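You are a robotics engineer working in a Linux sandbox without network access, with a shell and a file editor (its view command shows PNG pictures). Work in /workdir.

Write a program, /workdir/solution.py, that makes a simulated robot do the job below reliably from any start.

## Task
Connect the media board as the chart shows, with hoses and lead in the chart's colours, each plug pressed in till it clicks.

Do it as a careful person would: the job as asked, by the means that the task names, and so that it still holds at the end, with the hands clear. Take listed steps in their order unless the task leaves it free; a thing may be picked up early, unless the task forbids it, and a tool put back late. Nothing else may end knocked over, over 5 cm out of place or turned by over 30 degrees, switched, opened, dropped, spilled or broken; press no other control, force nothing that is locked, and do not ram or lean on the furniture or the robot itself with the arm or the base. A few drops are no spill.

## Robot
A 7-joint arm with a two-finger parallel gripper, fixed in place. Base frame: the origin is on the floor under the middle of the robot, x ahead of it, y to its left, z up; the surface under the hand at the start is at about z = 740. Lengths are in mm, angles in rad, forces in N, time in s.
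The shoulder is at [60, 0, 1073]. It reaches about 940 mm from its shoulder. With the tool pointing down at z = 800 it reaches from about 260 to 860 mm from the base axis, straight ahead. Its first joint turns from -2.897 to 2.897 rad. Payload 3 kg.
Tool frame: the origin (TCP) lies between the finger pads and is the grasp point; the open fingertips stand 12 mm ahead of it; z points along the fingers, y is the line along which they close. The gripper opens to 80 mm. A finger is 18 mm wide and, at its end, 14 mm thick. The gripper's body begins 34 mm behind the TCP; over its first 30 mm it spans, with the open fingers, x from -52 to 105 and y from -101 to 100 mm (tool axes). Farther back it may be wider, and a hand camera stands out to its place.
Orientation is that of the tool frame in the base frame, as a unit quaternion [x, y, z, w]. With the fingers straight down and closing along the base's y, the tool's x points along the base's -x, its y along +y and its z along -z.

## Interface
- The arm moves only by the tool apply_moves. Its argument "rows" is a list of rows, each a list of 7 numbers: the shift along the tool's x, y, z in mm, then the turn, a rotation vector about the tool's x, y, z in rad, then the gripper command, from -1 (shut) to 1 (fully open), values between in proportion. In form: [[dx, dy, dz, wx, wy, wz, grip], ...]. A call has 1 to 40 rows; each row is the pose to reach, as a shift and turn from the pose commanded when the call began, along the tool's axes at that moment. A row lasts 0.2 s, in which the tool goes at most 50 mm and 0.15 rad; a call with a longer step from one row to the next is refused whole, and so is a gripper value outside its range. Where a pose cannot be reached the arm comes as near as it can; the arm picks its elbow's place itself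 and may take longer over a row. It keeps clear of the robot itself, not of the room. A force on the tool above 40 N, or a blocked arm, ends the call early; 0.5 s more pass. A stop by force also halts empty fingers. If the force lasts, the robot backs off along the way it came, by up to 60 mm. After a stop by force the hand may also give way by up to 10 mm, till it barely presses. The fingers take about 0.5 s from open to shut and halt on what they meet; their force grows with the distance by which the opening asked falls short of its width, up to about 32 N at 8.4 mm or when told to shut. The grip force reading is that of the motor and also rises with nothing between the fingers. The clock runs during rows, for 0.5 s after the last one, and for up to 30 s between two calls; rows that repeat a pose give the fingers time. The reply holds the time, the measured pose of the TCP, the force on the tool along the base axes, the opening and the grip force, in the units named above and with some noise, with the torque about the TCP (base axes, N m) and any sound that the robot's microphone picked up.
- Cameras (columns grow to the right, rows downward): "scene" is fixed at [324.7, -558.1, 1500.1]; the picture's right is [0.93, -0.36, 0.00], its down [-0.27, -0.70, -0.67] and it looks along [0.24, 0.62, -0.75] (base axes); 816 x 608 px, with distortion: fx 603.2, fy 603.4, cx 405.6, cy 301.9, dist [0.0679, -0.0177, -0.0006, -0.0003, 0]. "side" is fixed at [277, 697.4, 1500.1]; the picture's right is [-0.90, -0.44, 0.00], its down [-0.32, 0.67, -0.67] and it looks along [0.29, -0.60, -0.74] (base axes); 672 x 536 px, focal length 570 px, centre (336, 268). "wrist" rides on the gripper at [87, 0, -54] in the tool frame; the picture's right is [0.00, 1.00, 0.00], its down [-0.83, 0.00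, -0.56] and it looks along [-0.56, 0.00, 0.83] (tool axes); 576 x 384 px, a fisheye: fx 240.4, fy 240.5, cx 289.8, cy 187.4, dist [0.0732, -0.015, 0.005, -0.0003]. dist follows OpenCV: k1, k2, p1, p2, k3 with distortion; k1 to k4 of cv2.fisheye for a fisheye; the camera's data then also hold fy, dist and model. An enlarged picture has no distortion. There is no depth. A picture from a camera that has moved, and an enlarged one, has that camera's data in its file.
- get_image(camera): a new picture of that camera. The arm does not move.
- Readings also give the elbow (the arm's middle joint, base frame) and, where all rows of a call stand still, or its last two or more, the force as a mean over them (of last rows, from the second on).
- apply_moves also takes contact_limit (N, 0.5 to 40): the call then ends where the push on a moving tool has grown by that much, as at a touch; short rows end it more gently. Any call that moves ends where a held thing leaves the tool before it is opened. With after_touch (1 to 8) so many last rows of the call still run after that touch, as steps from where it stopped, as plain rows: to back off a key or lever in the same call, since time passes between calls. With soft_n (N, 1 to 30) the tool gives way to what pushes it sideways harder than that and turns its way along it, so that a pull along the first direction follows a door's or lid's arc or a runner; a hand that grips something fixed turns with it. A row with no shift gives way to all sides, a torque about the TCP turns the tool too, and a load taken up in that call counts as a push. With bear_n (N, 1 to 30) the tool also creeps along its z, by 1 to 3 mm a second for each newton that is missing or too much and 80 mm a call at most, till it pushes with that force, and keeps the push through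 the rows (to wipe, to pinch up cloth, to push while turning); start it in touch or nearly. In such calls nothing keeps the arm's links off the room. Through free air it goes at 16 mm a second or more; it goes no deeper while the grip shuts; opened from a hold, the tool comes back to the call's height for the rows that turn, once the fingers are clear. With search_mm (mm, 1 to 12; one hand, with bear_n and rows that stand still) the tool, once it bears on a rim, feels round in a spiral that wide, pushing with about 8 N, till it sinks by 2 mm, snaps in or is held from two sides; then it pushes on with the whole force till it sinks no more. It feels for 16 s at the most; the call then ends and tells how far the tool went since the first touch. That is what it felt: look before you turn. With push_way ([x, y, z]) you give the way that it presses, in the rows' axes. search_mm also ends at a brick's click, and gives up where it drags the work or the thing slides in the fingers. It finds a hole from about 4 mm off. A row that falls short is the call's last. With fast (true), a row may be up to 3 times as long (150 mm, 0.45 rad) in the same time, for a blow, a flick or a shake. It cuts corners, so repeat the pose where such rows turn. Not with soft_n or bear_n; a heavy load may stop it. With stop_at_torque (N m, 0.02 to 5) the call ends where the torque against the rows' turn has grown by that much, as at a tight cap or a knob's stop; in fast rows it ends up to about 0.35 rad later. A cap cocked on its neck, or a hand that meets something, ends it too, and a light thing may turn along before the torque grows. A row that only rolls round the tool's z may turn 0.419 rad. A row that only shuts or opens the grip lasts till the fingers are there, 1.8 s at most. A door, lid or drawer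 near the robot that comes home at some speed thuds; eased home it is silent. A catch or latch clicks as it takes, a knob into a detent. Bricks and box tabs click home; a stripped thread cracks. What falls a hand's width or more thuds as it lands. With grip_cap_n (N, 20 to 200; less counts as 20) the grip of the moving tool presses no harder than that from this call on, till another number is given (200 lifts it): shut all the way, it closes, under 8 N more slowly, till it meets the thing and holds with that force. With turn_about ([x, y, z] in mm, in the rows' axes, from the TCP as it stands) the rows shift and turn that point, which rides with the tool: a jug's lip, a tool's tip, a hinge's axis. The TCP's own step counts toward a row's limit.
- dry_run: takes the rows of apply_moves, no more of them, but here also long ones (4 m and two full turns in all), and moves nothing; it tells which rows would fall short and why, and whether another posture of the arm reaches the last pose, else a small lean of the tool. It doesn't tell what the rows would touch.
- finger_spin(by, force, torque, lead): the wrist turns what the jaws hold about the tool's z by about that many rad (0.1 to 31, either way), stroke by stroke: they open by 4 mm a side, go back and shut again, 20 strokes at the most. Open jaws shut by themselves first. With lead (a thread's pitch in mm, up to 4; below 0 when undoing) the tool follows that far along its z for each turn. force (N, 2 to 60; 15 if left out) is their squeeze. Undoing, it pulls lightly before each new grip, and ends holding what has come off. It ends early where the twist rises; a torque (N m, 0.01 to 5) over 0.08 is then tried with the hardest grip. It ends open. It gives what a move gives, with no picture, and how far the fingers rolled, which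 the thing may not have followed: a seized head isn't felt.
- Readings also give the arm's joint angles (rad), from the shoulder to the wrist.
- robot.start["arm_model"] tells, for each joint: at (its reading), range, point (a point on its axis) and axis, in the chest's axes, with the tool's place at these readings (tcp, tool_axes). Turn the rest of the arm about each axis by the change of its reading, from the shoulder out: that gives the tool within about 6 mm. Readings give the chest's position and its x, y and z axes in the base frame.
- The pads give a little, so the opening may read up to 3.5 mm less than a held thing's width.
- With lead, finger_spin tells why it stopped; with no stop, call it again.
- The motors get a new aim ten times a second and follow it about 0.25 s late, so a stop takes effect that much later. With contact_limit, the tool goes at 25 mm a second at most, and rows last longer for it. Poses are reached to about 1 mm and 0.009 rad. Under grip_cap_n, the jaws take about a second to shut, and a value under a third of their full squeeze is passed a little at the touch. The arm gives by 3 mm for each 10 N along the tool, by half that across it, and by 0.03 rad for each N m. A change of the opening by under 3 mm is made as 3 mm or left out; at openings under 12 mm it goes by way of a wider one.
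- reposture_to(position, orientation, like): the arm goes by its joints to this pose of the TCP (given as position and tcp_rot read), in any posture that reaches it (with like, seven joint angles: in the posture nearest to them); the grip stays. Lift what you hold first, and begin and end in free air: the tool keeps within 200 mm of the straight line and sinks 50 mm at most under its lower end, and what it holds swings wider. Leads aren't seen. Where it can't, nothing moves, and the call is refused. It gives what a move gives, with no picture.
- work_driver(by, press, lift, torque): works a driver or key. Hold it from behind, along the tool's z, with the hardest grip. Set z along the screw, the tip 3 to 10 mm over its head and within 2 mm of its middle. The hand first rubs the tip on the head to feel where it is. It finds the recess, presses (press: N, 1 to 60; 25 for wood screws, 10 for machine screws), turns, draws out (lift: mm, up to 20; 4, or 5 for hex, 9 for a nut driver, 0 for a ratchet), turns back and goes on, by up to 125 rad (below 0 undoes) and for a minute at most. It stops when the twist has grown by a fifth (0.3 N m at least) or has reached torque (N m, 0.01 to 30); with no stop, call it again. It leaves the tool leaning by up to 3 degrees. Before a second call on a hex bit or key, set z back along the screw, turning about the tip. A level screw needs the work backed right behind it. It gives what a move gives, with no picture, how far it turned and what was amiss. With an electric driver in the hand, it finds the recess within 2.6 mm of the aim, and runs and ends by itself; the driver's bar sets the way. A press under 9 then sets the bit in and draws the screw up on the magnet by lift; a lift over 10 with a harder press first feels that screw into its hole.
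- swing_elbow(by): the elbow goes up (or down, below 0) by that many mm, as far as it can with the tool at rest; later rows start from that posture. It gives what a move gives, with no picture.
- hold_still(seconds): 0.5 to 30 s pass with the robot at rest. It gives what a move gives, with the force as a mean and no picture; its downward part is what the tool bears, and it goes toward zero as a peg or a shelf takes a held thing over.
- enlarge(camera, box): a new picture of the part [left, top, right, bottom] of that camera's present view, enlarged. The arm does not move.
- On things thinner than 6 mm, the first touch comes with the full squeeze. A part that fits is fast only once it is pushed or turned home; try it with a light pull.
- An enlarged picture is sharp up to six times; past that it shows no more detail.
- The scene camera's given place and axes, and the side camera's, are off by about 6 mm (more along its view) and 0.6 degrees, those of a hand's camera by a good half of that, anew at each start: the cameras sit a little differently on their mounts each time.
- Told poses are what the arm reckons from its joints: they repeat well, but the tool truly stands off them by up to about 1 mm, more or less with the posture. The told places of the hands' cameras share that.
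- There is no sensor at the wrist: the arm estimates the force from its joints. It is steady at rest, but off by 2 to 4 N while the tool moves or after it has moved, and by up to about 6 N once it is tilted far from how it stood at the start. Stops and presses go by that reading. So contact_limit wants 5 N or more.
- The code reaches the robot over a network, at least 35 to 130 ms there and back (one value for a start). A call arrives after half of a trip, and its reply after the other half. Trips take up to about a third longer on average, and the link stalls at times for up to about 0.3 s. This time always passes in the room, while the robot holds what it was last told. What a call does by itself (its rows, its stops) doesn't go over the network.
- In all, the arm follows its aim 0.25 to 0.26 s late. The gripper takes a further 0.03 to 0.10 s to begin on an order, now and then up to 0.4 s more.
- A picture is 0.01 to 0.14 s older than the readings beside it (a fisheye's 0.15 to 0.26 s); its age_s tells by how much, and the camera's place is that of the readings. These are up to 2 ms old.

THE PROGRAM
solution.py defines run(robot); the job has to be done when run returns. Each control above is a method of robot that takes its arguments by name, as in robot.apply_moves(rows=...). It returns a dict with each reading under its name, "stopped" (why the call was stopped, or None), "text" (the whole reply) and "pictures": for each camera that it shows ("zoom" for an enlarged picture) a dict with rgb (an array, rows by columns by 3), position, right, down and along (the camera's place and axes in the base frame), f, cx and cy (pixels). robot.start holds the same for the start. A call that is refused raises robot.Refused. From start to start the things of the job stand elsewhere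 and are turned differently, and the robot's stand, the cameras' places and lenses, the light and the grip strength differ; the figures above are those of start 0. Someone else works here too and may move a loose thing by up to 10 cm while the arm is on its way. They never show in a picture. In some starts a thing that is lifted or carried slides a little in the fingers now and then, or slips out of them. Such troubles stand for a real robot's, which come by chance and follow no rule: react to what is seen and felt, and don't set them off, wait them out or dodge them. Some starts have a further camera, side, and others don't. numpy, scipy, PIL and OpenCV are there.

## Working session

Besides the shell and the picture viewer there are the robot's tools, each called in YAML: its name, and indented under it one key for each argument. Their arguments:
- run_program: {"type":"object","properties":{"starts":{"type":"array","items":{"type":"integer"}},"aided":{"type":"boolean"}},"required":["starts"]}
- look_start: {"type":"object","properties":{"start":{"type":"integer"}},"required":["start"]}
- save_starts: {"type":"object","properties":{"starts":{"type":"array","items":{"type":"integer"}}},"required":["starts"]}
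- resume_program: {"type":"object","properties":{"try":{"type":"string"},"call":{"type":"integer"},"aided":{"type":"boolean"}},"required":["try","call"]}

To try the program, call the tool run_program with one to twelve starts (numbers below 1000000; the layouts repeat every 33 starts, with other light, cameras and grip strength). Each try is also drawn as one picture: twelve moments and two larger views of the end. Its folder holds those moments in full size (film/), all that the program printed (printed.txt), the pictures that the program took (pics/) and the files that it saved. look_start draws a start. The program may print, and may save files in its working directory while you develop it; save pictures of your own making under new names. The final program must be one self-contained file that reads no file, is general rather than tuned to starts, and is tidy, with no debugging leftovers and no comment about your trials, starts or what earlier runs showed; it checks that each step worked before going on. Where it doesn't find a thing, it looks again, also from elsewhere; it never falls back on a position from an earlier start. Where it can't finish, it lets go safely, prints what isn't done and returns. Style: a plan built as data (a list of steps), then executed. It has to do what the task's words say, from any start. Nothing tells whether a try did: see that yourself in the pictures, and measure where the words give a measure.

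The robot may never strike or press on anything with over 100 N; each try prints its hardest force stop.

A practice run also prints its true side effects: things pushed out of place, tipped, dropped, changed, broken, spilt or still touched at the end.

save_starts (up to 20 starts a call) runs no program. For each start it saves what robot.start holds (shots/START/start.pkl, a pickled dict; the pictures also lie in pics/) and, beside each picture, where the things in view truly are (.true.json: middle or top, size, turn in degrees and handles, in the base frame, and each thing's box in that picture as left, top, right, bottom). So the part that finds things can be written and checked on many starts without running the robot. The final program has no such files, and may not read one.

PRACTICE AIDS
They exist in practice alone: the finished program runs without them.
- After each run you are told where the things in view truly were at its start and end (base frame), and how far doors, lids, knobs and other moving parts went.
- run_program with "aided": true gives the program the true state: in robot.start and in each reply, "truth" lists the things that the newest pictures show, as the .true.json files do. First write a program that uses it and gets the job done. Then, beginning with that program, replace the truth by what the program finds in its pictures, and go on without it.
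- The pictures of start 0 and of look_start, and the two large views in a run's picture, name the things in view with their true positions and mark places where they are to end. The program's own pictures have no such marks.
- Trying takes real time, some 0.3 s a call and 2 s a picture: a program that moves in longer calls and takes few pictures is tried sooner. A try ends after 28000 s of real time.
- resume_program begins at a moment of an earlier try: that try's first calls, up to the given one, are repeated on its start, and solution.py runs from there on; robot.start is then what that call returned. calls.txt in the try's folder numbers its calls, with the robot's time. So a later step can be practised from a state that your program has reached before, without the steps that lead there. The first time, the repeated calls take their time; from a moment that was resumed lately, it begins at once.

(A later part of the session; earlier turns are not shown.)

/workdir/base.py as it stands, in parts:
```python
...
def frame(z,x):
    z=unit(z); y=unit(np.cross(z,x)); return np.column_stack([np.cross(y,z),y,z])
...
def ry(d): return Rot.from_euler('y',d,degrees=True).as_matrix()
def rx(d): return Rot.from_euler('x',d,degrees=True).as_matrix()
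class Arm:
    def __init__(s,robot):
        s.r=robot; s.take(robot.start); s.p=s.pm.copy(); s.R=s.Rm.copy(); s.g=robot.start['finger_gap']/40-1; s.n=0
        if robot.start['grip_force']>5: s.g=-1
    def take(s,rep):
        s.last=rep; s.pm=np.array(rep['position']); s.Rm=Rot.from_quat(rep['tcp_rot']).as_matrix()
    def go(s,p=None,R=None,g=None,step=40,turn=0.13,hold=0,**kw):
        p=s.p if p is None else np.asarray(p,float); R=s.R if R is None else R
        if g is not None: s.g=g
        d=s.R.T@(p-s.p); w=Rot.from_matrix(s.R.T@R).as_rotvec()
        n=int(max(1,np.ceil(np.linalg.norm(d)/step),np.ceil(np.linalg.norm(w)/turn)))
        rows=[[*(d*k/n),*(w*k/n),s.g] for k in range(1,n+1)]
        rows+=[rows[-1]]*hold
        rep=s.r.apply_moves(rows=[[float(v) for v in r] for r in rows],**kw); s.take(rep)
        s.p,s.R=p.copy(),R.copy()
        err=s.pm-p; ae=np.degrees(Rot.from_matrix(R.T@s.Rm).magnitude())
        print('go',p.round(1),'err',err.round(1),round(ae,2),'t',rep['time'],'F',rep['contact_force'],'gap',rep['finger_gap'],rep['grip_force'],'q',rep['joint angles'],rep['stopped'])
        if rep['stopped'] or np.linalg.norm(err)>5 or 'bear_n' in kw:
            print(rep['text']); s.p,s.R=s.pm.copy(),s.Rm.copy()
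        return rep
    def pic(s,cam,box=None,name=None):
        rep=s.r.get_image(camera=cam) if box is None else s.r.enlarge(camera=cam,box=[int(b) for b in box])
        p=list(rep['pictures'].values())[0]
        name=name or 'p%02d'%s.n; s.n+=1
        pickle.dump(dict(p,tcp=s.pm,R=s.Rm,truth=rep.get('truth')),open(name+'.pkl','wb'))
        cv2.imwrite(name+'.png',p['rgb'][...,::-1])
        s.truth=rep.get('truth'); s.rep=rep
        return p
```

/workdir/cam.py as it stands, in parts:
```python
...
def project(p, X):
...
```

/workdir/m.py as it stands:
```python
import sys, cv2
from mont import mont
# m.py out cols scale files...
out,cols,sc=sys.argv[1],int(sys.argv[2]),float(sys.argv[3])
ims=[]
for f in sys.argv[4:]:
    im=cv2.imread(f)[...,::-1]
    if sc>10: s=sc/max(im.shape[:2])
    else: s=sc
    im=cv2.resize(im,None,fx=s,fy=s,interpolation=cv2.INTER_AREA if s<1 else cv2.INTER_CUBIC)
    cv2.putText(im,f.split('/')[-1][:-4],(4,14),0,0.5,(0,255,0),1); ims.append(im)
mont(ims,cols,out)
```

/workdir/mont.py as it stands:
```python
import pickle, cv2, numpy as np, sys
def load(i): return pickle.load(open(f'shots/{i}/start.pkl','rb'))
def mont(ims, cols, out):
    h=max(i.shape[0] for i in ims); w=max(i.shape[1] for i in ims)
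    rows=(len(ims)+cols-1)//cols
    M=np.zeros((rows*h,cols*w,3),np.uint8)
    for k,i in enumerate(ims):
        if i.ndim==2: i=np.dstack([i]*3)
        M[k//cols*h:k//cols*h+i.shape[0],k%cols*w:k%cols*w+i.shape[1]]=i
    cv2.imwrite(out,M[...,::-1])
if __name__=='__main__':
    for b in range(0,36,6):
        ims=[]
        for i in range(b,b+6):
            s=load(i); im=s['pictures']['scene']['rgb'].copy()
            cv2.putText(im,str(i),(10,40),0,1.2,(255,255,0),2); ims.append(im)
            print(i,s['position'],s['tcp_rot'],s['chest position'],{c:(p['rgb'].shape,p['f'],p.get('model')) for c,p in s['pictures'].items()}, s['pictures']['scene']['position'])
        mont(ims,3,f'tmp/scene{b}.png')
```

View /workdir/tmp/a.png

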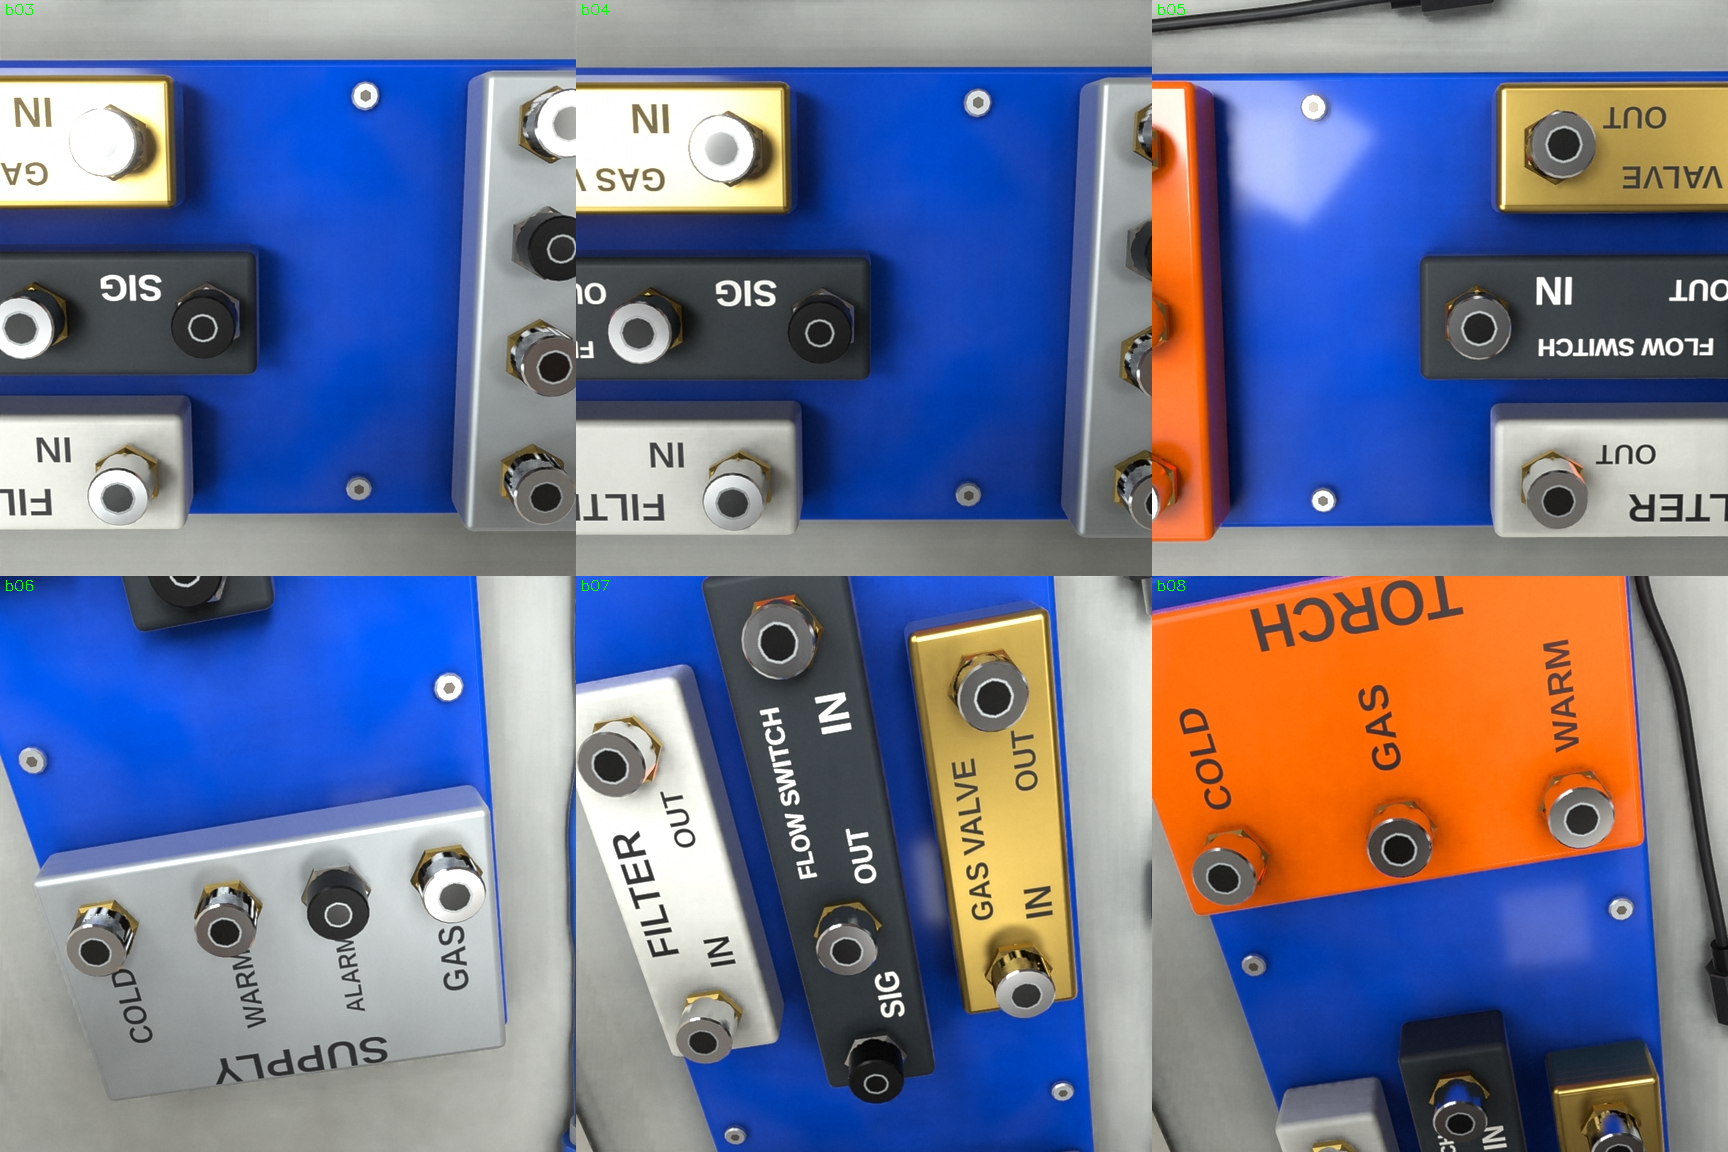

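View /workdir/tmp/b.png

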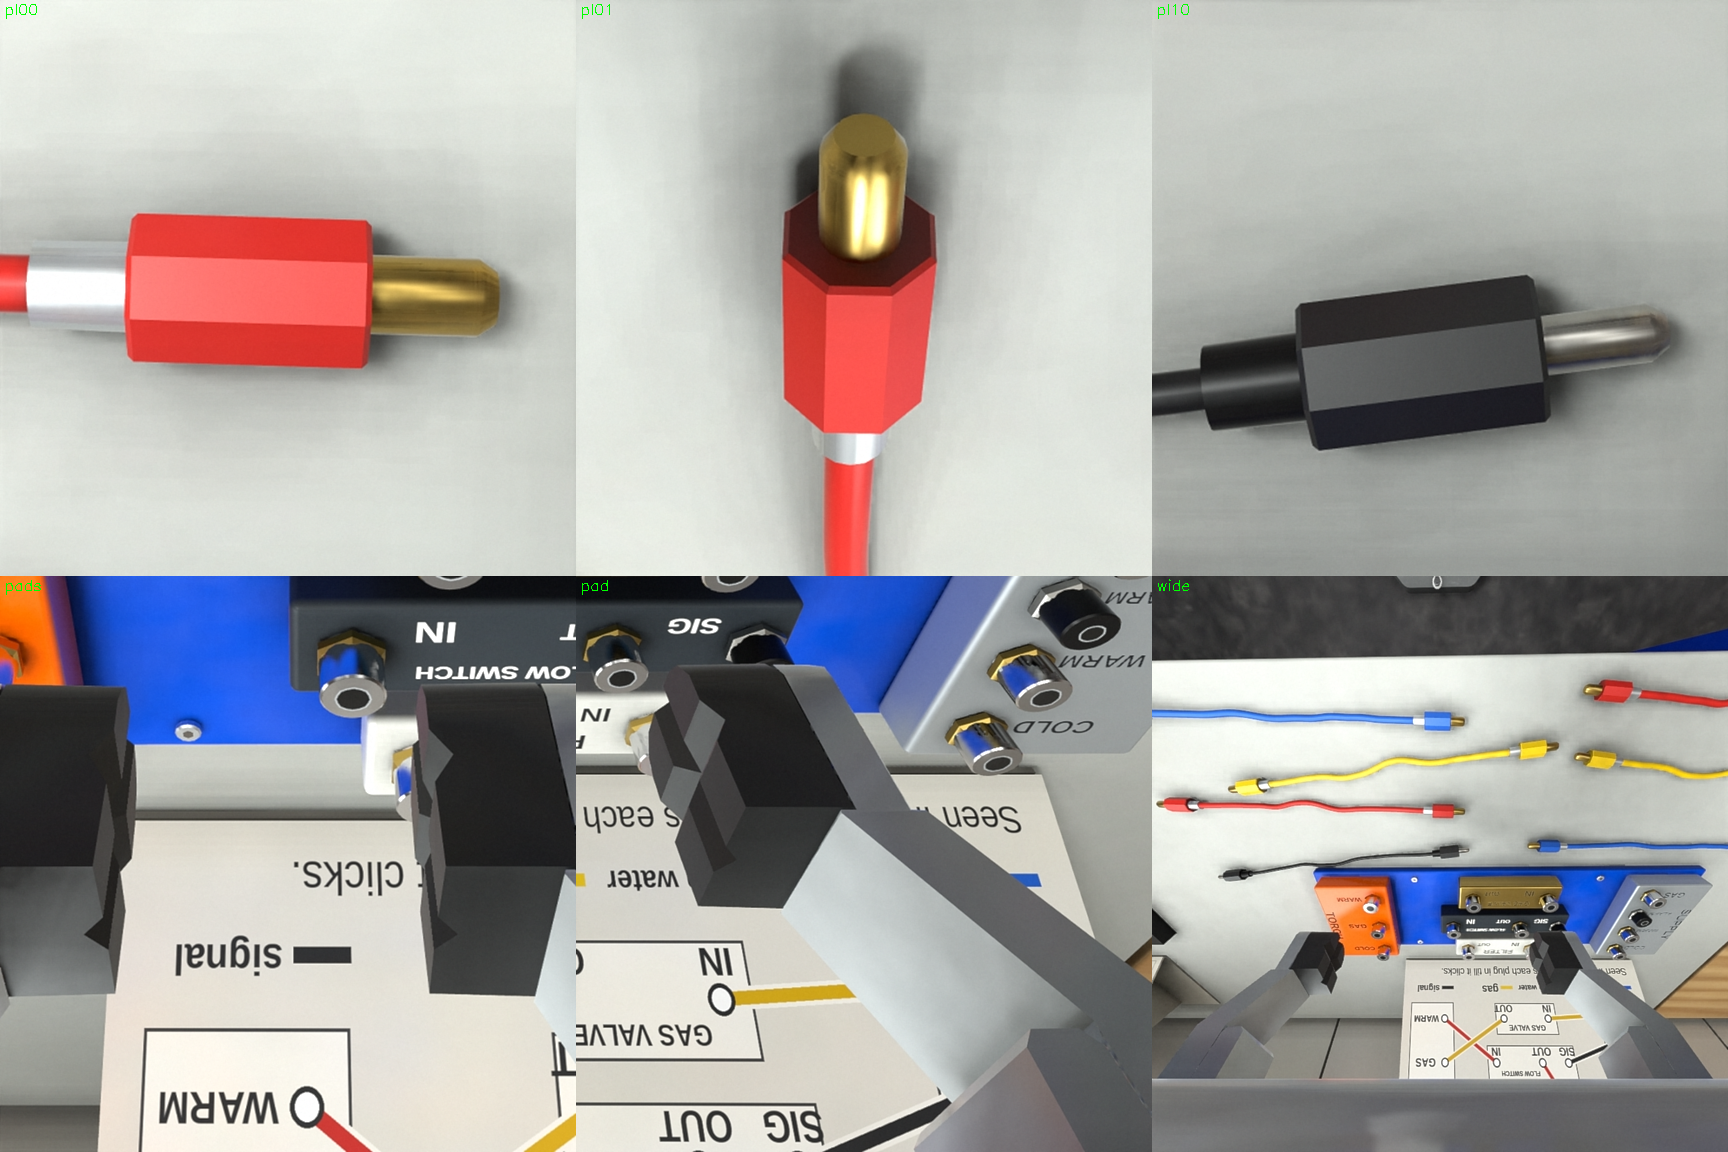

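```bash
cd /workdir && grep -v '^\(time\|posit\|tcp_rot\|contact\|wrist_t\|finger\|grip\|joint\|elbow\|chest\)' runs/004_start0/printed.txt | cut -c1-400 | head -20; cat > ba.py <<'E'
import pickle; from cam import *; from base import *
from scipy.optimize import least_squares
from mont import mont
P=[pickle.load(open(f'runs/004_start0/b{k:02d}.pkl','rb')) for k in range(12)]
S={'s_cold':(797,273),'s_warm':(757,273),'s_alarm':(723,273),'s_gas':(689,273),'f_in':(797,138),'f_out':(797,41),'sig':(744,165),'w_out':(744,112),'w_in':(744,15),'g_in':(691,138),'g_out':(691,41),'t_cold':(797,-90),'t_gas':(744,-90),'t_warm':(691,-90)}
S={k:np.array([*v,789.]) for k,v in S.items()}
def patch(p,c,h,res):
    g=np.arange(-h,h+res/2,res); X=np.stack([*np.meshgrid(g,g,indexing='ij'),np.zeros((len(g),len(g)))],-1)+c
    uv=project(p,X).astype(np.float32); return cv2.remap(p['rgb'],uv[...,0],uv[...,1],cv2.INTER_LINEAR,borderMode=cv2.BORDER_REPLICATE),g
def ring(im,res,radii):
    g=cv2.GaussianBlur(im.astype(np.float32).mean(2),(0,0),1)
    G=cv2.Sobel(g,cv2.CV_32F,0,1)+1j*cv2.Sobel(g,cv2.CV_32F,1,0); G2=G*G/(abs(G)**2+30**2)
    n=int(max(radii)/res+4); k=np.arange(-n,n+1)*res; Z=k[:,None]+1j*k[None]; r=abs(Z)+1e-9
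    K=0
    for R in radii:
        w=np.exp(-.5*((r-R)/.3)**2); K=K+w/w.sum()*(Z/r)**2
    return cv2.filter2D(G2.real.astype(np.float32),-1,K.real)+cv2.filter2D(G2.imag.astype(np.float32),-1,K.imag)
obs=[];ims=[]
for i,p in enumerate(P):
    for k,c in S.items():
        uv=project(p,c)
        if uv.min()<30 or uv.max()>545: continue
        im,g=patch(p,c,20,.2); sc=ring(im,.2,[3.3 if k in('sig','s_alarm') else 4.3,8.7])
        a,b=np.unravel_index(sc.argmax(),sc.shape)
        X=c+[g[a],g[b],0]
        if sc.max()>0.7: obs.append((i,k,project(p,X))); ims.append(patch(p,X,12,.15)[0])
mont(ims,12,'tmp/a.png')
names=list(S)
def fix(p,x):
    q=dict(p); R=np.column_stack([p['right'],p['down'],p['along']]); q['position']=p['position']+R@x[:3]
    R=R@Rot.from_rotvec(x[3:6]/100).as_matrix(); q['right'],q['down'],q['along']=R.T; return q
def res(x):
    Q=[fix(p,x) for p in P]; X=x[6:].reshape(-1,3)
    return np.concatenate([project(Q[i],X[names.index(k)])-uv for i,k,uv in obs]+[x[:3]/4,x[3:6]/.6])
r=least_squares(res,np.r_[np.zeros(6),np.ravel(list(S.values()))],loss='soft_l1')
print(r.x[:6],len(obs),np.sqrt(np.mean(r.fun**2)),abs(r.fun).max())
print(np.sqrt(np.diag(np.linalg.inv(r.jac.T@r.jac)))[:9])
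X=r.x[6:].reshape(-1,3)
for k,x in zip(names,X): print(k,x.round(2),sum(o[1]==k for o in obs))
for i in range(12): print(i,np.round([r.fun[2*j:2*j+2] for j,o in enumerate(obs) if o[0]==i],1).tolist())
pickle.dump((r.x[:6],dict(zip(names,X)),obs),open('ba.pkl','wb'))
E
python3 ba.py
```

```text
go [693.2 250.  926.5] err [-0.2 -0.5 -0.1] 0.15 t 2.6 F [0.8, -1.3, -3.3] gap 80.0 0.2 q [0.262, 0.557, 0.133, 1.663, -0.087, 0.929, 0.426] None
go [693.2  85.  926.5] err [-0.4 -0.2  0.2] 0.15 t 4.7 F [0.0, -1.4, -1.2] gap 80.0 0.1 q [0.059, 0.435, 0.08, 1.859, -0.045, 0.85, 0.161] None
go [693.2 -80.  926.5] err [ 0.3 -0.3 -0.1] 0.15 t 6.8 F [-0.5, -1.1, -2.0] gap 80.0 0.0 q [-0.14, 0.435, 0.014, 1.859, -0.007, 0.848, -0.122] None
go [764.6 250.  929.6] err [-14.2 -61.5  -0.8] 5.45 t 9.4 F [0.7, -0.6, -2.6] gap 80.0 0.1 q [0.206, 1.21, 0.105, 0.461, 0.009, 1.873, 0.262] None
out of reach, approached as far as the arm can: row 8 (row 8: the arm is stretched; short by 26.0 mm and 0.035 rad)
go [764.6  85.  929.6] err [-14.1  91.9  -0.5] 4.87 t 10.3 F [0.7, 1.3, -3.3] gap 80.0 0.0 q [0.192, 1.194, 0.105, 0.487, 0.003, 1.873, 0.25] None
out of reach, approached as far as the arm can: row 1 (row 1: the arm is stretched; short by 23.0 mm and 0.017 rad)
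go [764.6 -80.  929.6] err [-6.4 84.9 -0.5] 1.81 t 12.0 F [0.5, -1.3, -2.5] gap 80.0 0.1 q [-0.01, 1.211, 0.059, 0.454, -0.047, 1.953, 0.019] None
out of reach, approached as far as the arm can: row 5 (row 5: the arm is stretched; short by 12.0 mm and 0.0 rad)
go [731.5 230.4 931.3] err [-0.5  0.3 -0.3] 0.31 t 15.4 F [0.3, -1.2, -2.1] gap 80.0 0.1 q [0.183, 0.703, 0.241, 1.403, -0.321, 1.15, -0.874] None
go [731.5  65.4 931.3] err [ 0.2  0.1 -0.3] 0.17 t 17.5 F [0.8, -1.2, -2.1] gap 80.0 0.1 q [-0.033, 0.564, 0.195, 1.637, -0.302, 1.016, -1.093] None
go [731.5 -99.6 931.3] err [0.1 0.2 0.1] 0.32 t 19.6 F [0.8, -0.4, -2.0] gap 80.0 0.0 q [-0.23, 0.552, 0.138, 1.66, -0.283, 0.96, -1.342] None
go [731.5 269.6 931.3] err [ 0.4  0.4 -0. ] 0.42 t 25.0 F [2.0, -1.1, -2.8] gap 80.0 0.1 q [0.419, 0.674, -0.091, 1.457, 0.262, 0.998, 1.607] None
go [731.5 104.6 931.3] err [-0.   0.2 -0. ] 0.12 t 27.1 F [0.7, -0.2, -1.9] gap 80.0 0.0 q [0.241, 0.557, -0.14, 1.649, 0.283, 0.969, 1.353] None
go [731.5 -60.4 931.3] err [-0.2  0.7 -0.4] 0.12 t 29.2 F [2.4, 0.1, -2.9] gap 80.0 0.0 q [0.042, 0.564, -0.195, 1.635, 0.302, 1.021, 1.101] None
go [560.   0. 950.] err [-0.9  0.9 -1.1] 0.41 t 32.1 F [1.2, 0.4, -2.6] gap 80.0 0.0 q [0.065, 0.033, -0.063, 2.375, -0.002, 0.733, -0.005] None
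go [622.7   6.  803.5] err [ 0.4  0.8 -0.6] 0.29 t 34.1 F [2.2, 0.0, -3.1] gap 80.0 0.0 q [0.045, 0.771, -0.044, 1.6, 0.037, 1.363, -0.012] None
go [581.   22.5 815.3] err [ 0.   0.4 -0.5] 0.33 t 38.0 F [-0.4, -1.4, -1.1] gap 80.0 0.0 q [0.67, 0.471, -0.553, 2.293, -0.059, 0.487, 1.784] None
go [671.7  12.  803.5] err [-0.3  0.8 -0.1] 0.29 t 41.9 F [1.4, -1.3, -3.3] gap 80.0 0.2 q [0.026, 0.925, -0.012, 1.314, 0.023, 1.496, 0.007] None
go [630.   28.5 815.3] err [ 6.1 17.5 -9.5] 19.32 t 45.2 F [0.3, 2.4, -1.1] gap 80.0 0.0 q [0.456, 0.576, -0.346, 2.042, 0.044, 0.641, 1.384] stopped in row 13: the force on the tool passed its limit at 52 N (the readings are from after the stop); the commanded pose is now the measured one
[ 1.47628117  0.1977959   3.25952353 -0.0128437  -0.19370932  0.68322219] 52 0.9168747552467016 4.087180967066388
[0.70394636 0.73330769 0.61957575 0.31362022 0.30166939 0.14761856
 0.41643535 0.259655   0.6636336 ]
s_cold [798.3  268.28 793.66] 3
s_warm [757.18 268.43 793.83] 3
s_alarm [721.92 268.36 794.24] 3
s_gas [686.72 268.68 794.24] 2
f_in [797.98 138.22 793.98] 5
f_out [797.85  42.06 793.83] 4
sig [744.95 165.3  794.33] 5
w_out [744.96 112.44 794.01] 5
w_in [744.75  18.17 794.07] 5
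g_in [691.93 138.73 794.17] 4
g_out [691.66  42.4  793.84] 4
t_cold [798.21 -87.51 794.  ] 3
t_gas [745.09 -87.46 794.16] 3
t_warm [691.91 -87.28 794.41] 3
0 [[-0.6, -0.1], [-0.5, -0.1], [-0.8, 0.5], [-0.5, -0.4]]
1 [[-0.2, -0.4], [-0.4, -0.4], [-0.5, 0.2], [-0.1, -0.2], [-0.1, 0.4], [-0.1, -0.1], [-0.4, -0.2]]
2 [[-0.1, 0.5], [0.1, 0.7], [0.1, 1.2]]
3 [[-0.3, 0.2], [-0.8, 0.4], [-0.8, 0.1]]
4 [[2.4, -0.1], [1.4, -0.5], [2.7, -0.8], [0.9, -0.9]]
5 [[2.5, 1.0], [2.2, 0.9], [2.6, 0.1]]
6 [[-0.9, 0.7], [-0.9, 0.5], [-1.0, 0.2], [-0.3, 0.8]]
7 [[1.0, 0.0], [1.0, -1.2], [0.5, 0.1], [0.1, 0.2], [0.5, -0.3], [-0.2, 0.2], [0.2, -0.5]]
8 [[1.2, -1.5], [-0.6, 0.0], [-0.0, -0.4], [-0.3, -0.7]]
9 [[-0.7, -0.4], [-0.8, -0.3], [-4.1, -1.2], [0.3, -0.1]]
10 [[0.7, 1.4], [0.6, 0.3], [0.8, 0.6], [0.3, 0.3], [0.4, 1.0], [0.6, 0.1]]
11 [[-1.1, -0.6], [-0.4, -0.4], [-2.2, -0.8]]
```

View /workdir/tmp/a.png

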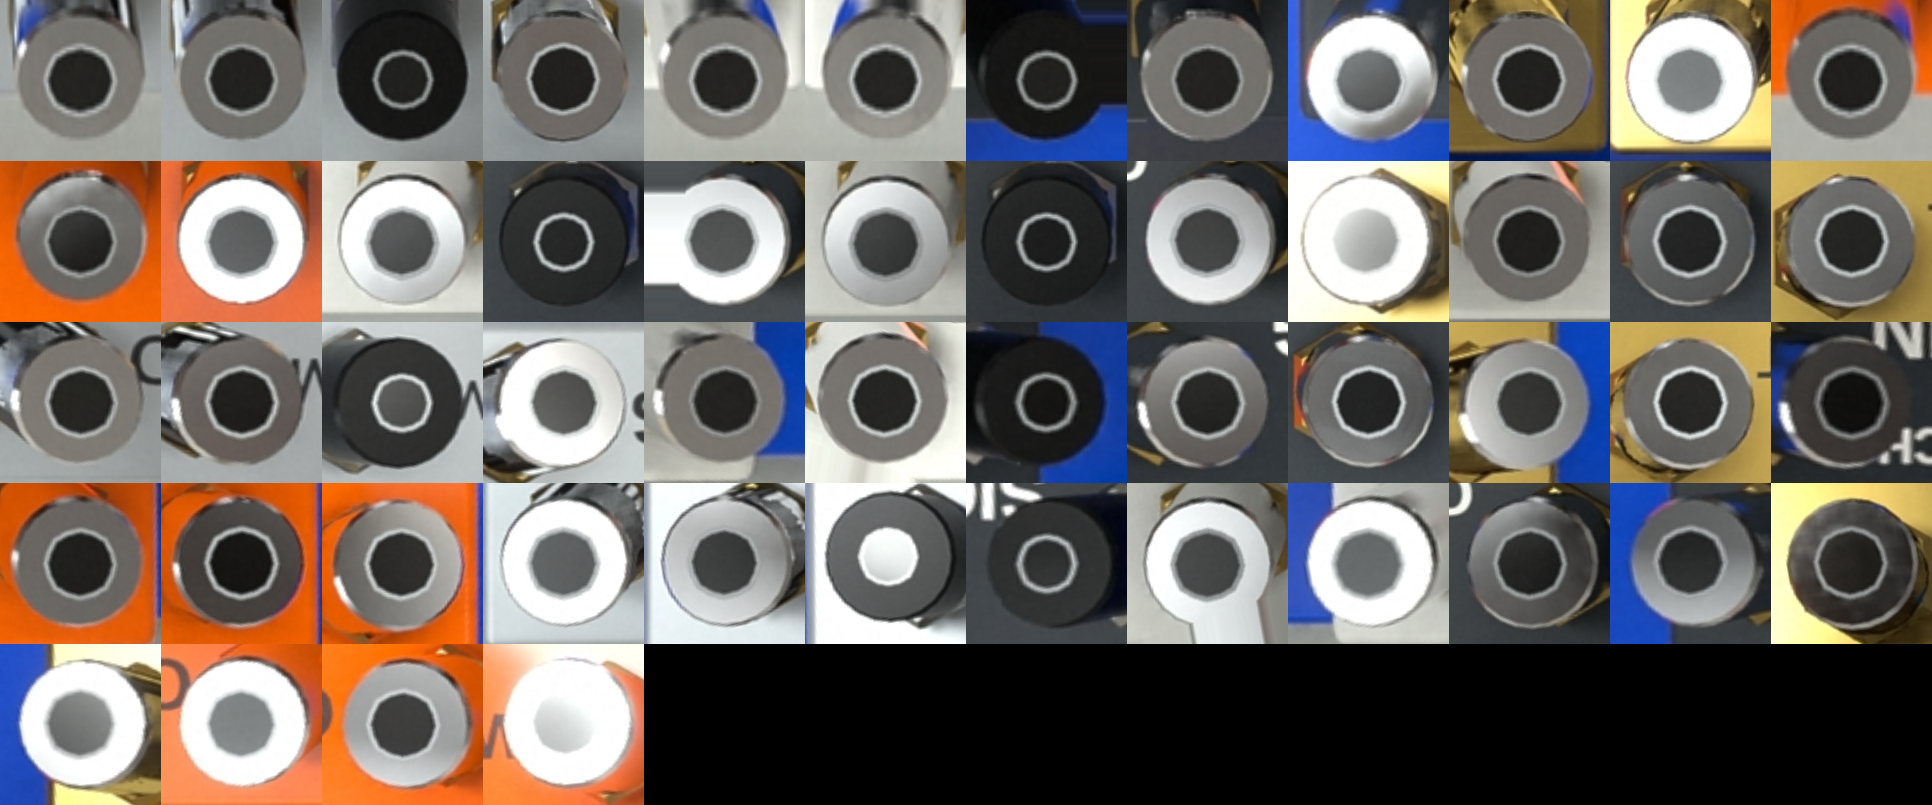

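```bash
cd /workdir && cat >> base.py <<'E'
SOCK={'s_cold':(53,178),'s_warm':(12,178),'s_alarm':(-23,178),'s_gas':(-58,178),'f_in':(53,48),'f_out':(53,-48),'sig':(0,75),'w_out':(0,22),'w_in':(0,-72),'g_in':(-53,48),'g_out':(-53,-48),'t_cold':(53,-178),'t_gas':(0,-178),'t_warm':(-53,-178)}
def sock(k): return np.array([745+SOCK[k][0],90.4+SOCK[k][1],794.])
UP=np.array([0,0,1.])
def grasp_R(a,n,al=45):
    # a: plug axis, n: across it, away from the hand
    c,s=np.cos(np.radians(al)),np.sin(np.radians(al))
    return frame(c*a+s*n,s*a-c*n)
def both(a,robot,P,half,name,cams=('scene','side')):
    for cam in cams:
        c=project(CAMS[cam],P); h=half*CAMS[cam]['f']/np.linalg.norm(P-CAMS[cam]['position']); H,W=CAMS[cam]['rgb'].shape[:2]
        a.pic(cam,[max(0,c[0]-h),max(0,c[1]-h*.75),min(W,c[0]+h),min(H,c[1]+h*.75)],name+'_'+cam)
CAMS=pickle.load(open('/workdir/shots/0/start.pkl','rb'))['pictures']
E
sed -i "s/print(rep\['text'\]); s.p/print([l for l in rep['text'].split(chr(10)) if not l.startswith(('time','posit','tcp_rot','contact_f','wrist_t','finger_g','grip_f','joint','elbow','chest'))]); s.p/" base.py
cat > exp1.py <<'E'
def run(robot):
    a=Arm(robot); t0=time.time()
    ax=np.array([0,1.,0]); c=np.array([581,6,747.5])-1.5*ax
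    R=grasp_R(ax,-UP); T=c-5*ax+8*UP
    a.go(T+120*UP,R,g=-0.3); a.go(T+15*UP); a.go(T,step=5,contact_limit=10)
    a.pic('wrist',[230,200,350,320],'a0')
    a.go(g=-1,hold=2); a.pic('wrist',[230,200,350,320],'a1'); both(a,robot,T,150,'a1')
    a.go(T+130*UP); a.pic('wrist',[230,200,350,320],'a2'); both(a,robot,T+[0,-80,60],300,'a2')
    h=np.array([1.,0,0]); R=grasp_R(-UP,h); S=sock('w_in'); T=S+(25+5)*UP-8*h
    a.go(T+[-120,0,60],R); both(a,robot,T+[-100,-50,0],300,'a3')
    a.go(T+60*UP); a.go(T+6*UP); a.pic('wrist',[230,180,350,300],'a4'); both(a,robot,T,120,'a4')
    rep=a.go(T-16*UP,step=2,contact_limit=25); print(rep['text'])
    a.pic('wrist',[230,180,350,300],'a5'); both(a,robot,T,120,'a5')
    a.go(g=-0.3,hold=3); a.go(a.p-60*R[:,2]); a.go(a.p+[-150,0,150],hold=5)
    both(a,robot,S+[-50,-50,0],300,'a6')
    print('wall',time.time()-t0)
E
cat cam.py base.py exp1.py > solution.py
```

```text
(no output)
```

run_program:
  starts: [0]
  aided: true

```text
start 0: the program ran to its end; ended at 27 s after 29 calls; force stops 0; side effects: none; picture: runs/005_start0/film.png
truly, at the start (base frame, mm): blue hose middle [487.0, -148.0, 744.0]; blue hose plug middle [492.0, 1.0, 747.0], turned 177.0 degrees; blue hose plug middle [482.0, -298.0, 747.0], turned 176.0 degrees; blue hose middle [633.0, 284.0, 744.0]; blue hose plug middle [637.0, 433.0, 747.0], turned 177.0 degrees; blue hose plug middle [629.0, 134.0, 747.0], turned 177.0 degrees; red hose middle [484.0, 300.0, 744.0]; red hose plug middle [497.0, 449.0, 747.0], turned 177.0 degrees; red hose plug middle [472.0, 151.0, 747.0], turned 176.0 degrees; red hose middle [576.0, -144.0, 744.0]; red hose plug middle [581.0, 6.0, 747.0], turned -180.0 degrees; red hose plug middle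 [571.0, -293.0, 747.0], turned 179.0 degrees; yellow hose middle [547.0, 308.0, 744.0]; yellow hose plug middle [567.0, 456.0, 747.0], turned 173.0 degrees; yellow hose plug middle [527.0, 160.0, 747.0], turned 172.0 degrees; yellow hose middle [534.0, -55.0, 744.0]
truly, at the end (base frame, mm): blue hose middle [487.0, -148.0, 744.0]; blue hose plug middle [492.0, 1.0, 747.0], turned 177.0 degrees; blue hose plug middle [482.0, -298.0, 747.0], turned 176.0 degrees; blue hose middle [633.0, 284.0, 744.0]; blue hose plug middle [637.0, 433.0, 747.0], turned 177.0 degrees; blue hose plug middle [629.0, 134.0, 747.0], turned 177.0 degrees; red hose middle [484.0, 300.0, 744.0]; red hose plug middle [497.0, 449.0, 747.0], turned 177.0 degrees; red hose plug middle [472.0, 151.0, 747.0], turned 176.0 degrees; red hose middle [719.0, -67.0, 843.0]; red hose plug middle [745.0, 17.0, 808.0], turned -1.0 degrees; red hose plug middle [656.0, -154.0, 760.0], turned 149.0 degrees; yellow hose middle [547.0, 308.0, 744.0]; yellow hose plug middle [567.0, 456.0, 747.0], turned 173.0 degrees; yellow hose plug middle [527.0, 160.0, 747.0], turned 172.0 degrees; yellow hose middle [534.0, -55.0, 744.0]
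go [ 5.810e+02 -5.000e-01  8.755e+02] err [ 0.3 -0.6  0.5] 0.21 t 3.4 F [1.3, 0.1, -1.7] gap 28.2 0.2 q [-0.12, 0.365, -0.094, 2.171, 0.949, 1.073, 0.684] None
go [ 5.810e+02 -5.000e-01  7.705e+02] err [ 0.4 -0.4  0.9] 0.12 t 4.6 F [1.6, 0.4, -1.6] gap 28.2 0.0 q [-0.141, 0.613, -0.056, 2.091, 1.051, 0.97, 0.522] None
go [ 5.810e+02 -5.000e-01  7.555e+02] err [-0.1 -0.1  0.1] 0.21 t 5.8 F [2.1, 0.8, -1.3] gap 28.2 0.1 q [-0.145, 0.651, -0.049, 2.075, 1.063, 0.956, 0.503] None
go [ 5.810e+02 -5.000e-01  7.555e+02] err [-0.1 -0.1  0. ] 0.21 t 7.3 F [1.4, 0.4, -1.2] gap 14.3 32.0 q [-0.143, 0.651, -0.049, 2.075, 1.063, 0.956, 0.503] None
go [ 5.810e+02 -5.000e-01  8.855e+02] err [-0.2  0.1 -0.2] 0.26 t 9.0 F [1.3, 3.7, -3.3] gap 13.9 32.0 q [-0.126, 0.344, -0.089, 2.175, 0.935, 1.082, 0.7] None
go [617.   18.4 884. ] err [-0.4 -0.3  0.1] 0.49 t 14.7 F [-0.8, 0.4, -1.8] gap 14.3 31.7 q [1.386, 0.836, -1.204, 2.337, 2.374, 0.476, -1.658] None
go [737.   18.4 884. ] err [-0.1  0.1 -0.1] 0.03 t 16.1 F [-0.5, -0.6, -1.0] gap 14.3 32.2 q [1.075, 0.976, -1.049, 1.946, 2.136, 0.442, -1.403] None
go [737.   18.4 830. ] err [ 0.3 -0.   0.2] 0.12 t 17.1 F [-0.8, -0.9, -2.1] gap 14.3 32.0 q [1.035, 1.093, -0.998, 1.894, 2.292, 0.463, -1.478] None
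go [737.   18.4 808. ] err [ 0.3 -0.4  5.6] 0.41 t 20.3 F [-1.0, 0.6, 12.4] gap 14.3 32.0 q [1.025, 1.133, -0.986, 1.876, 2.347, 0.473, -1.504] None
[]
time: 20.3
position: [737.3, 18.0, 813.6]
tcp_rot: [0.001, 0.923, 0.0, 0.386]
contact_force: [-1.0, 0.6, 12.4]
wrist_torque: [0.15, -0.28, 0.03]
finger_gap: 14.3
grip_force: 32.0
joint angles: [1.025, 1.133, -0.986, 1.876, 2.347, 0.473, -1.504]
elbow: [277.1, 225.0, 1166.0]
joints allow a turn about the tool's z of: [4.712, -2.618]
chest position: [-0.2, -0.1, 1073.1]
chest axes: [[1.0, 0.0, 0.0003], [0.0, 1.0, 0.0], [-0.0003, 0.0, 1.0]]
go [737.3  18.  813.6] err [ 0.  -0.1  0.3] 0.16 t 23.0 F [-0.4, -0.3, -0.8] gap 28.2 0.0 q [1.026, 1.131, -0.986, 1.878, 2.349, 0.473, -1.506] None
go [694.9  18.  856. ] err [ 0.1 -0.3 -5.9] 0.38 t 24.0 F [0.5, -1.4, -2.4] gap 28.2 0.1 q [1.143, 0.993, -1.052, 2.061, 2.327, 0.476, -1.559] None
[]
go [ 545.    17.7 1000.1] err [0.4 0.3 0.3] 0.26 t 26.8 F [0.4, 0.1, -1.6] gap 28.2 0.1 q [2.049, 0.457, -1.817, 2.566, 2.018, 0.19, -1.569] None
wall 47.11905312538147
```

```bash
cd /workdir && d=runs/005_start0; python3 m.py tmp/a.png 4 500 $d/{a0,a2,a4,a5,a1_scene,a2_scene,a3_scene,a4_scene,a5_scene,a5_side,a6_scene,a6_side}.png
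```

```text
(no output)
```

View /workdir/tmp/a.png

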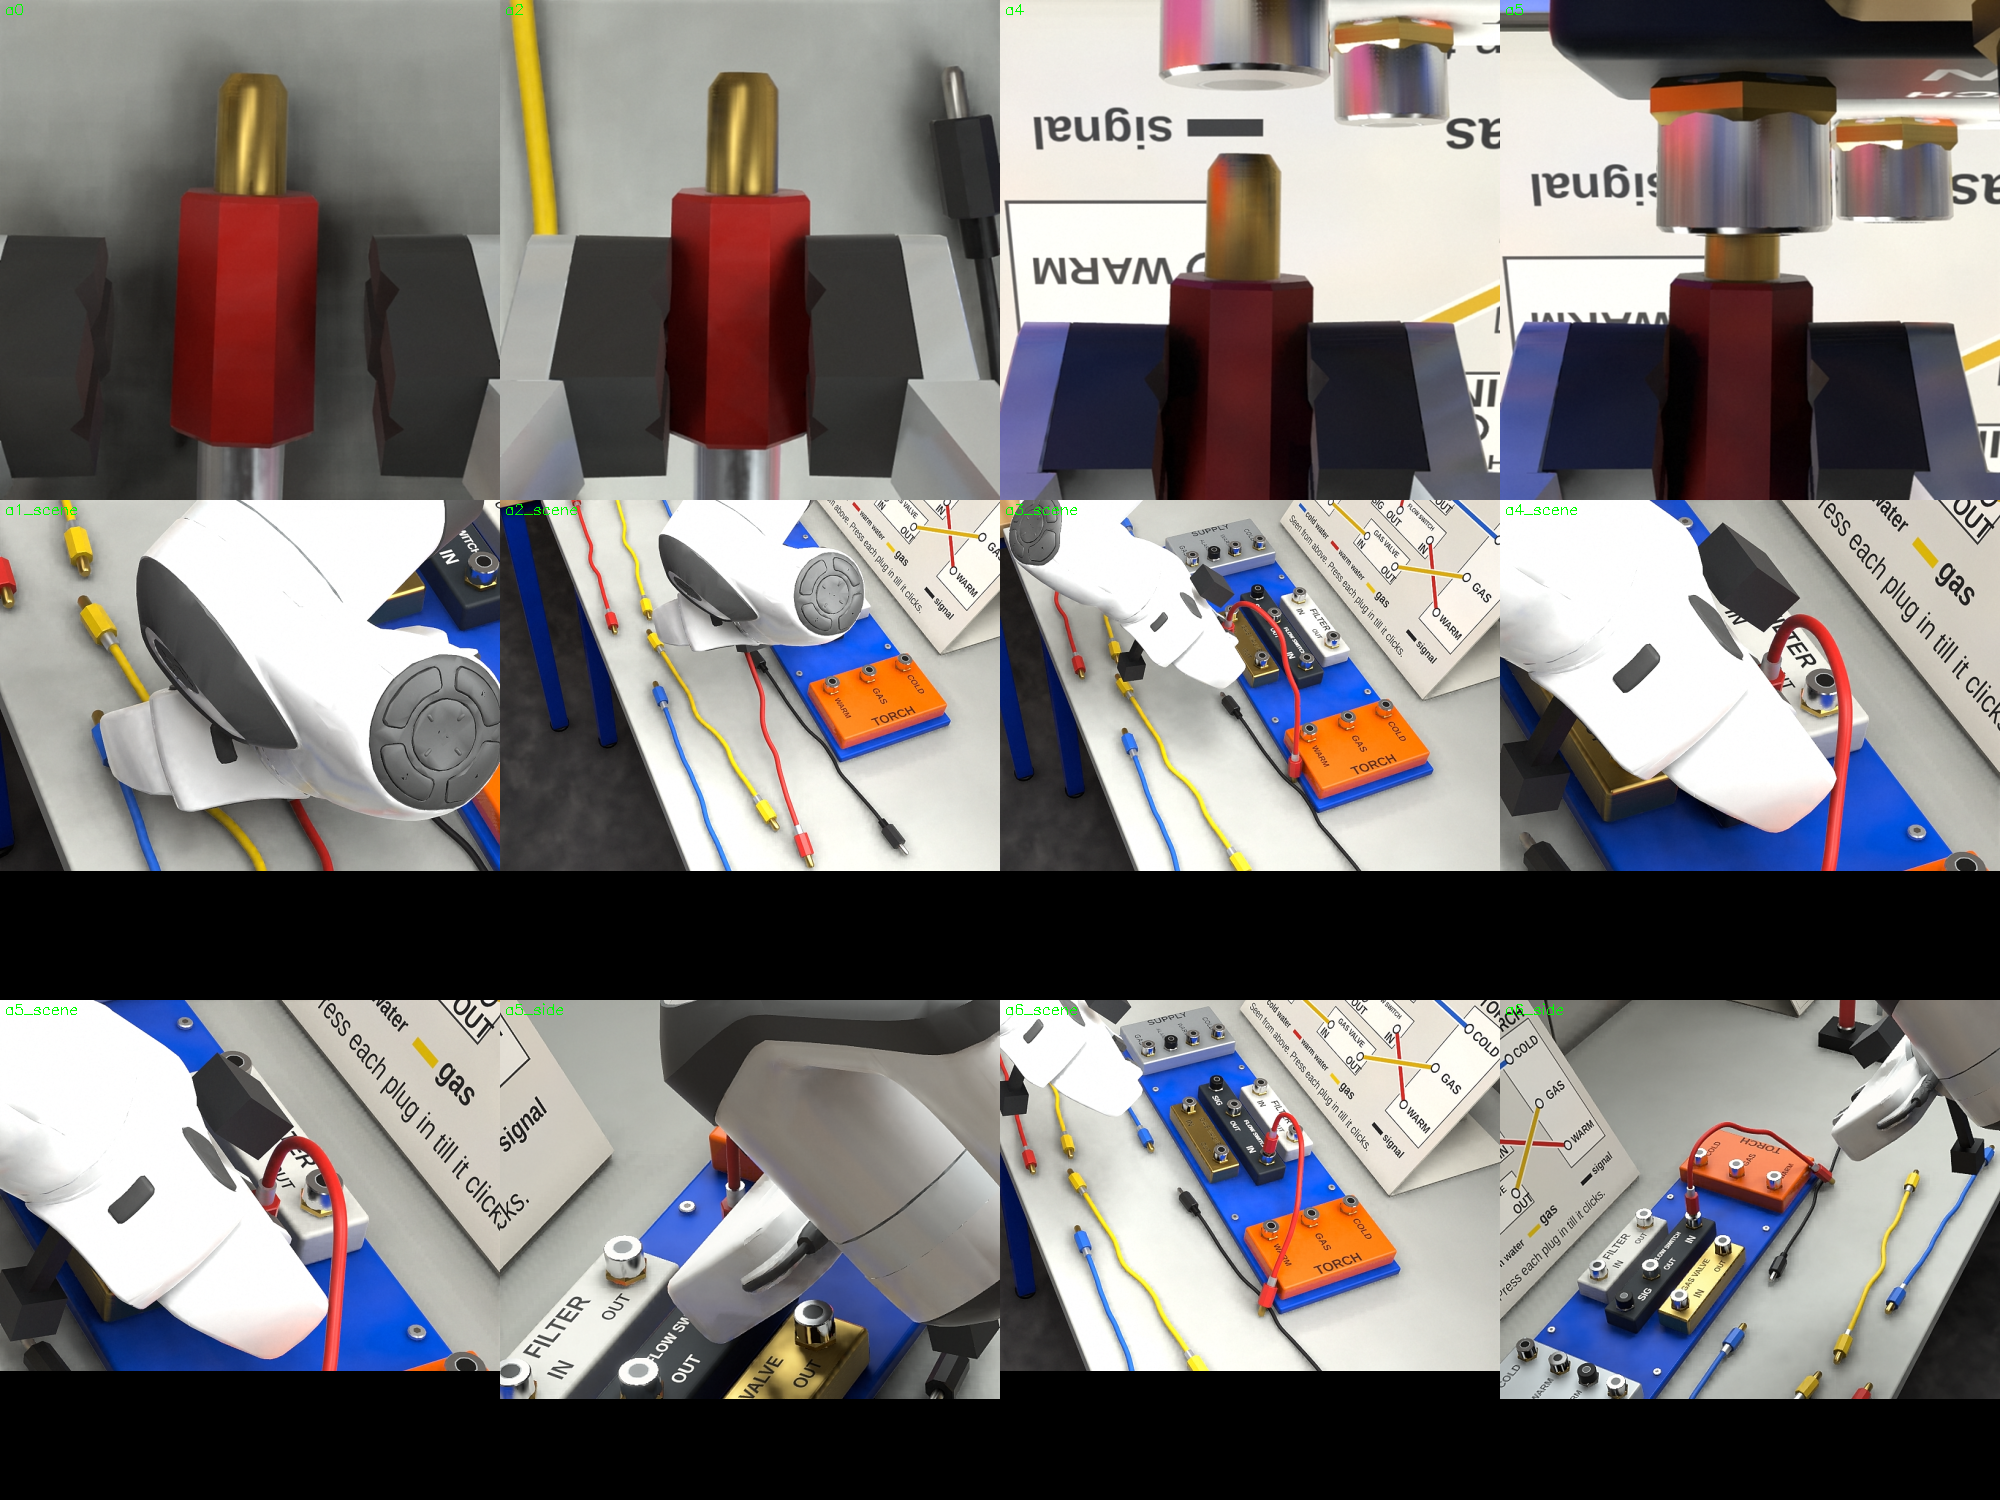

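```bash
cd /workdir && python3 - <<'E'
s=open('base.py').read()
a=s.index("        print('go'"); b=s.index("        return rep\n    def pic")
s=s[:a]+'''        extra=[l for l in rep['text'].split(chr(10)) if not l.startswith(('time','posit','tcp_rot','contact_f','wrist_t','finger_g','grip_f','joint','elbow','chest'))]
        if s.verbose or extra: print('go',p.round(1),'err',err.round(1),round(ae,2),'t',rep['time'],'F',rep['contact_force'],'gap',rep['finger_gap'],extra)
        if 'commanded pose is now' in rep['text']: s.p,s.R=s.pm.copy(),s.Rm.copy()
'''+s[b:]
s=s.replace("class Arm:\n","np.set_printoptions(suppress=True)\nclass Arm:\n    verbose=True\n")
open('base.py','w').write(s)
E
cat runs/005_start0/calls.txt | tr '\n' ';'
cat > exp1.py <<'E'
def run(robot):
    a=Arm(robot); t0=time.time(); a.verbose=False
    h=np.array([1.,0,0]); R0=grasp_R(-UP,h); S=sock('w_in')
    tip=R0.T@(-30*UP+8*h)
    k=0
    for off,rot in [((0,0),np.eye(3)),((0,1.5),np.eye(3)),((0,3),np.eye(3)),((1.5,0),np.eye(3)),((-1.5,0),np.eye(3)),((0,0),rx(6)),((0,0),rx(12)),((3,0),np.eye(3)),((-3,0),np.eye(3)),((0,4.5),np.eye(3)),((0,0),ry(6)),((0,0),ry(12)),((0,0),ry(20))]:
        R=rot@R0; T=S+[*off,0]-R@tip
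        a.go(T+4*UP,R,hold=2); print('---',off,np.degrees(Rot.from_matrix(rot).as_rotvec()).round(),a.last['contact_force'])
        for d in (2,4,6):
            a.go(T-d*UP,step=2,hold=2); print(d,(a.pm+a.Rm@tip-S).round(1),a.last['contact_force'],a.last['finger_gap'])
            if a.last['contact_force'][2]>7: break
        a.go(T+4*UP,step=3); a.pic('wrist',[230,200,350,320],'t%02d'%k); k+=1
    print('wall',time.time()-t0)
E
cat cam.py base.py exp1.py > solution.py
```

```text
1 3.4 s apply_moves;2 4.6 s apply_moves;3 5.8 s apply_moves;4 5.8 s enlarge;5 7.3 s apply_moves;6 7.3 s enlarge;7 7.5 s enlarge;8 7.6 s enlarge;9 9.0 s apply_moves;10 9.1 s enlarge;11 9.2 s enlarge;12 9.3 s enlarge;13 14.7 s apply_moves;14 14.7 s enlarge;15 14.9 s enlarge;16 16.1 s apply_moves;17 17.1 s apply_moves;18 17.2 s enlarge;19 17.3 s enlarge;20 17.4 s enlarge;21 20.3 s apply_moves;22 20.3 s enlarge;23 20.4 s enlarge;24 20.6 s enlarge;25 23.0 s apply_moves;26 24.0 s apply_moves;27 26.8 s apply_moves;28 26.9 s enlarge;29 27.0 s enlarge;
```

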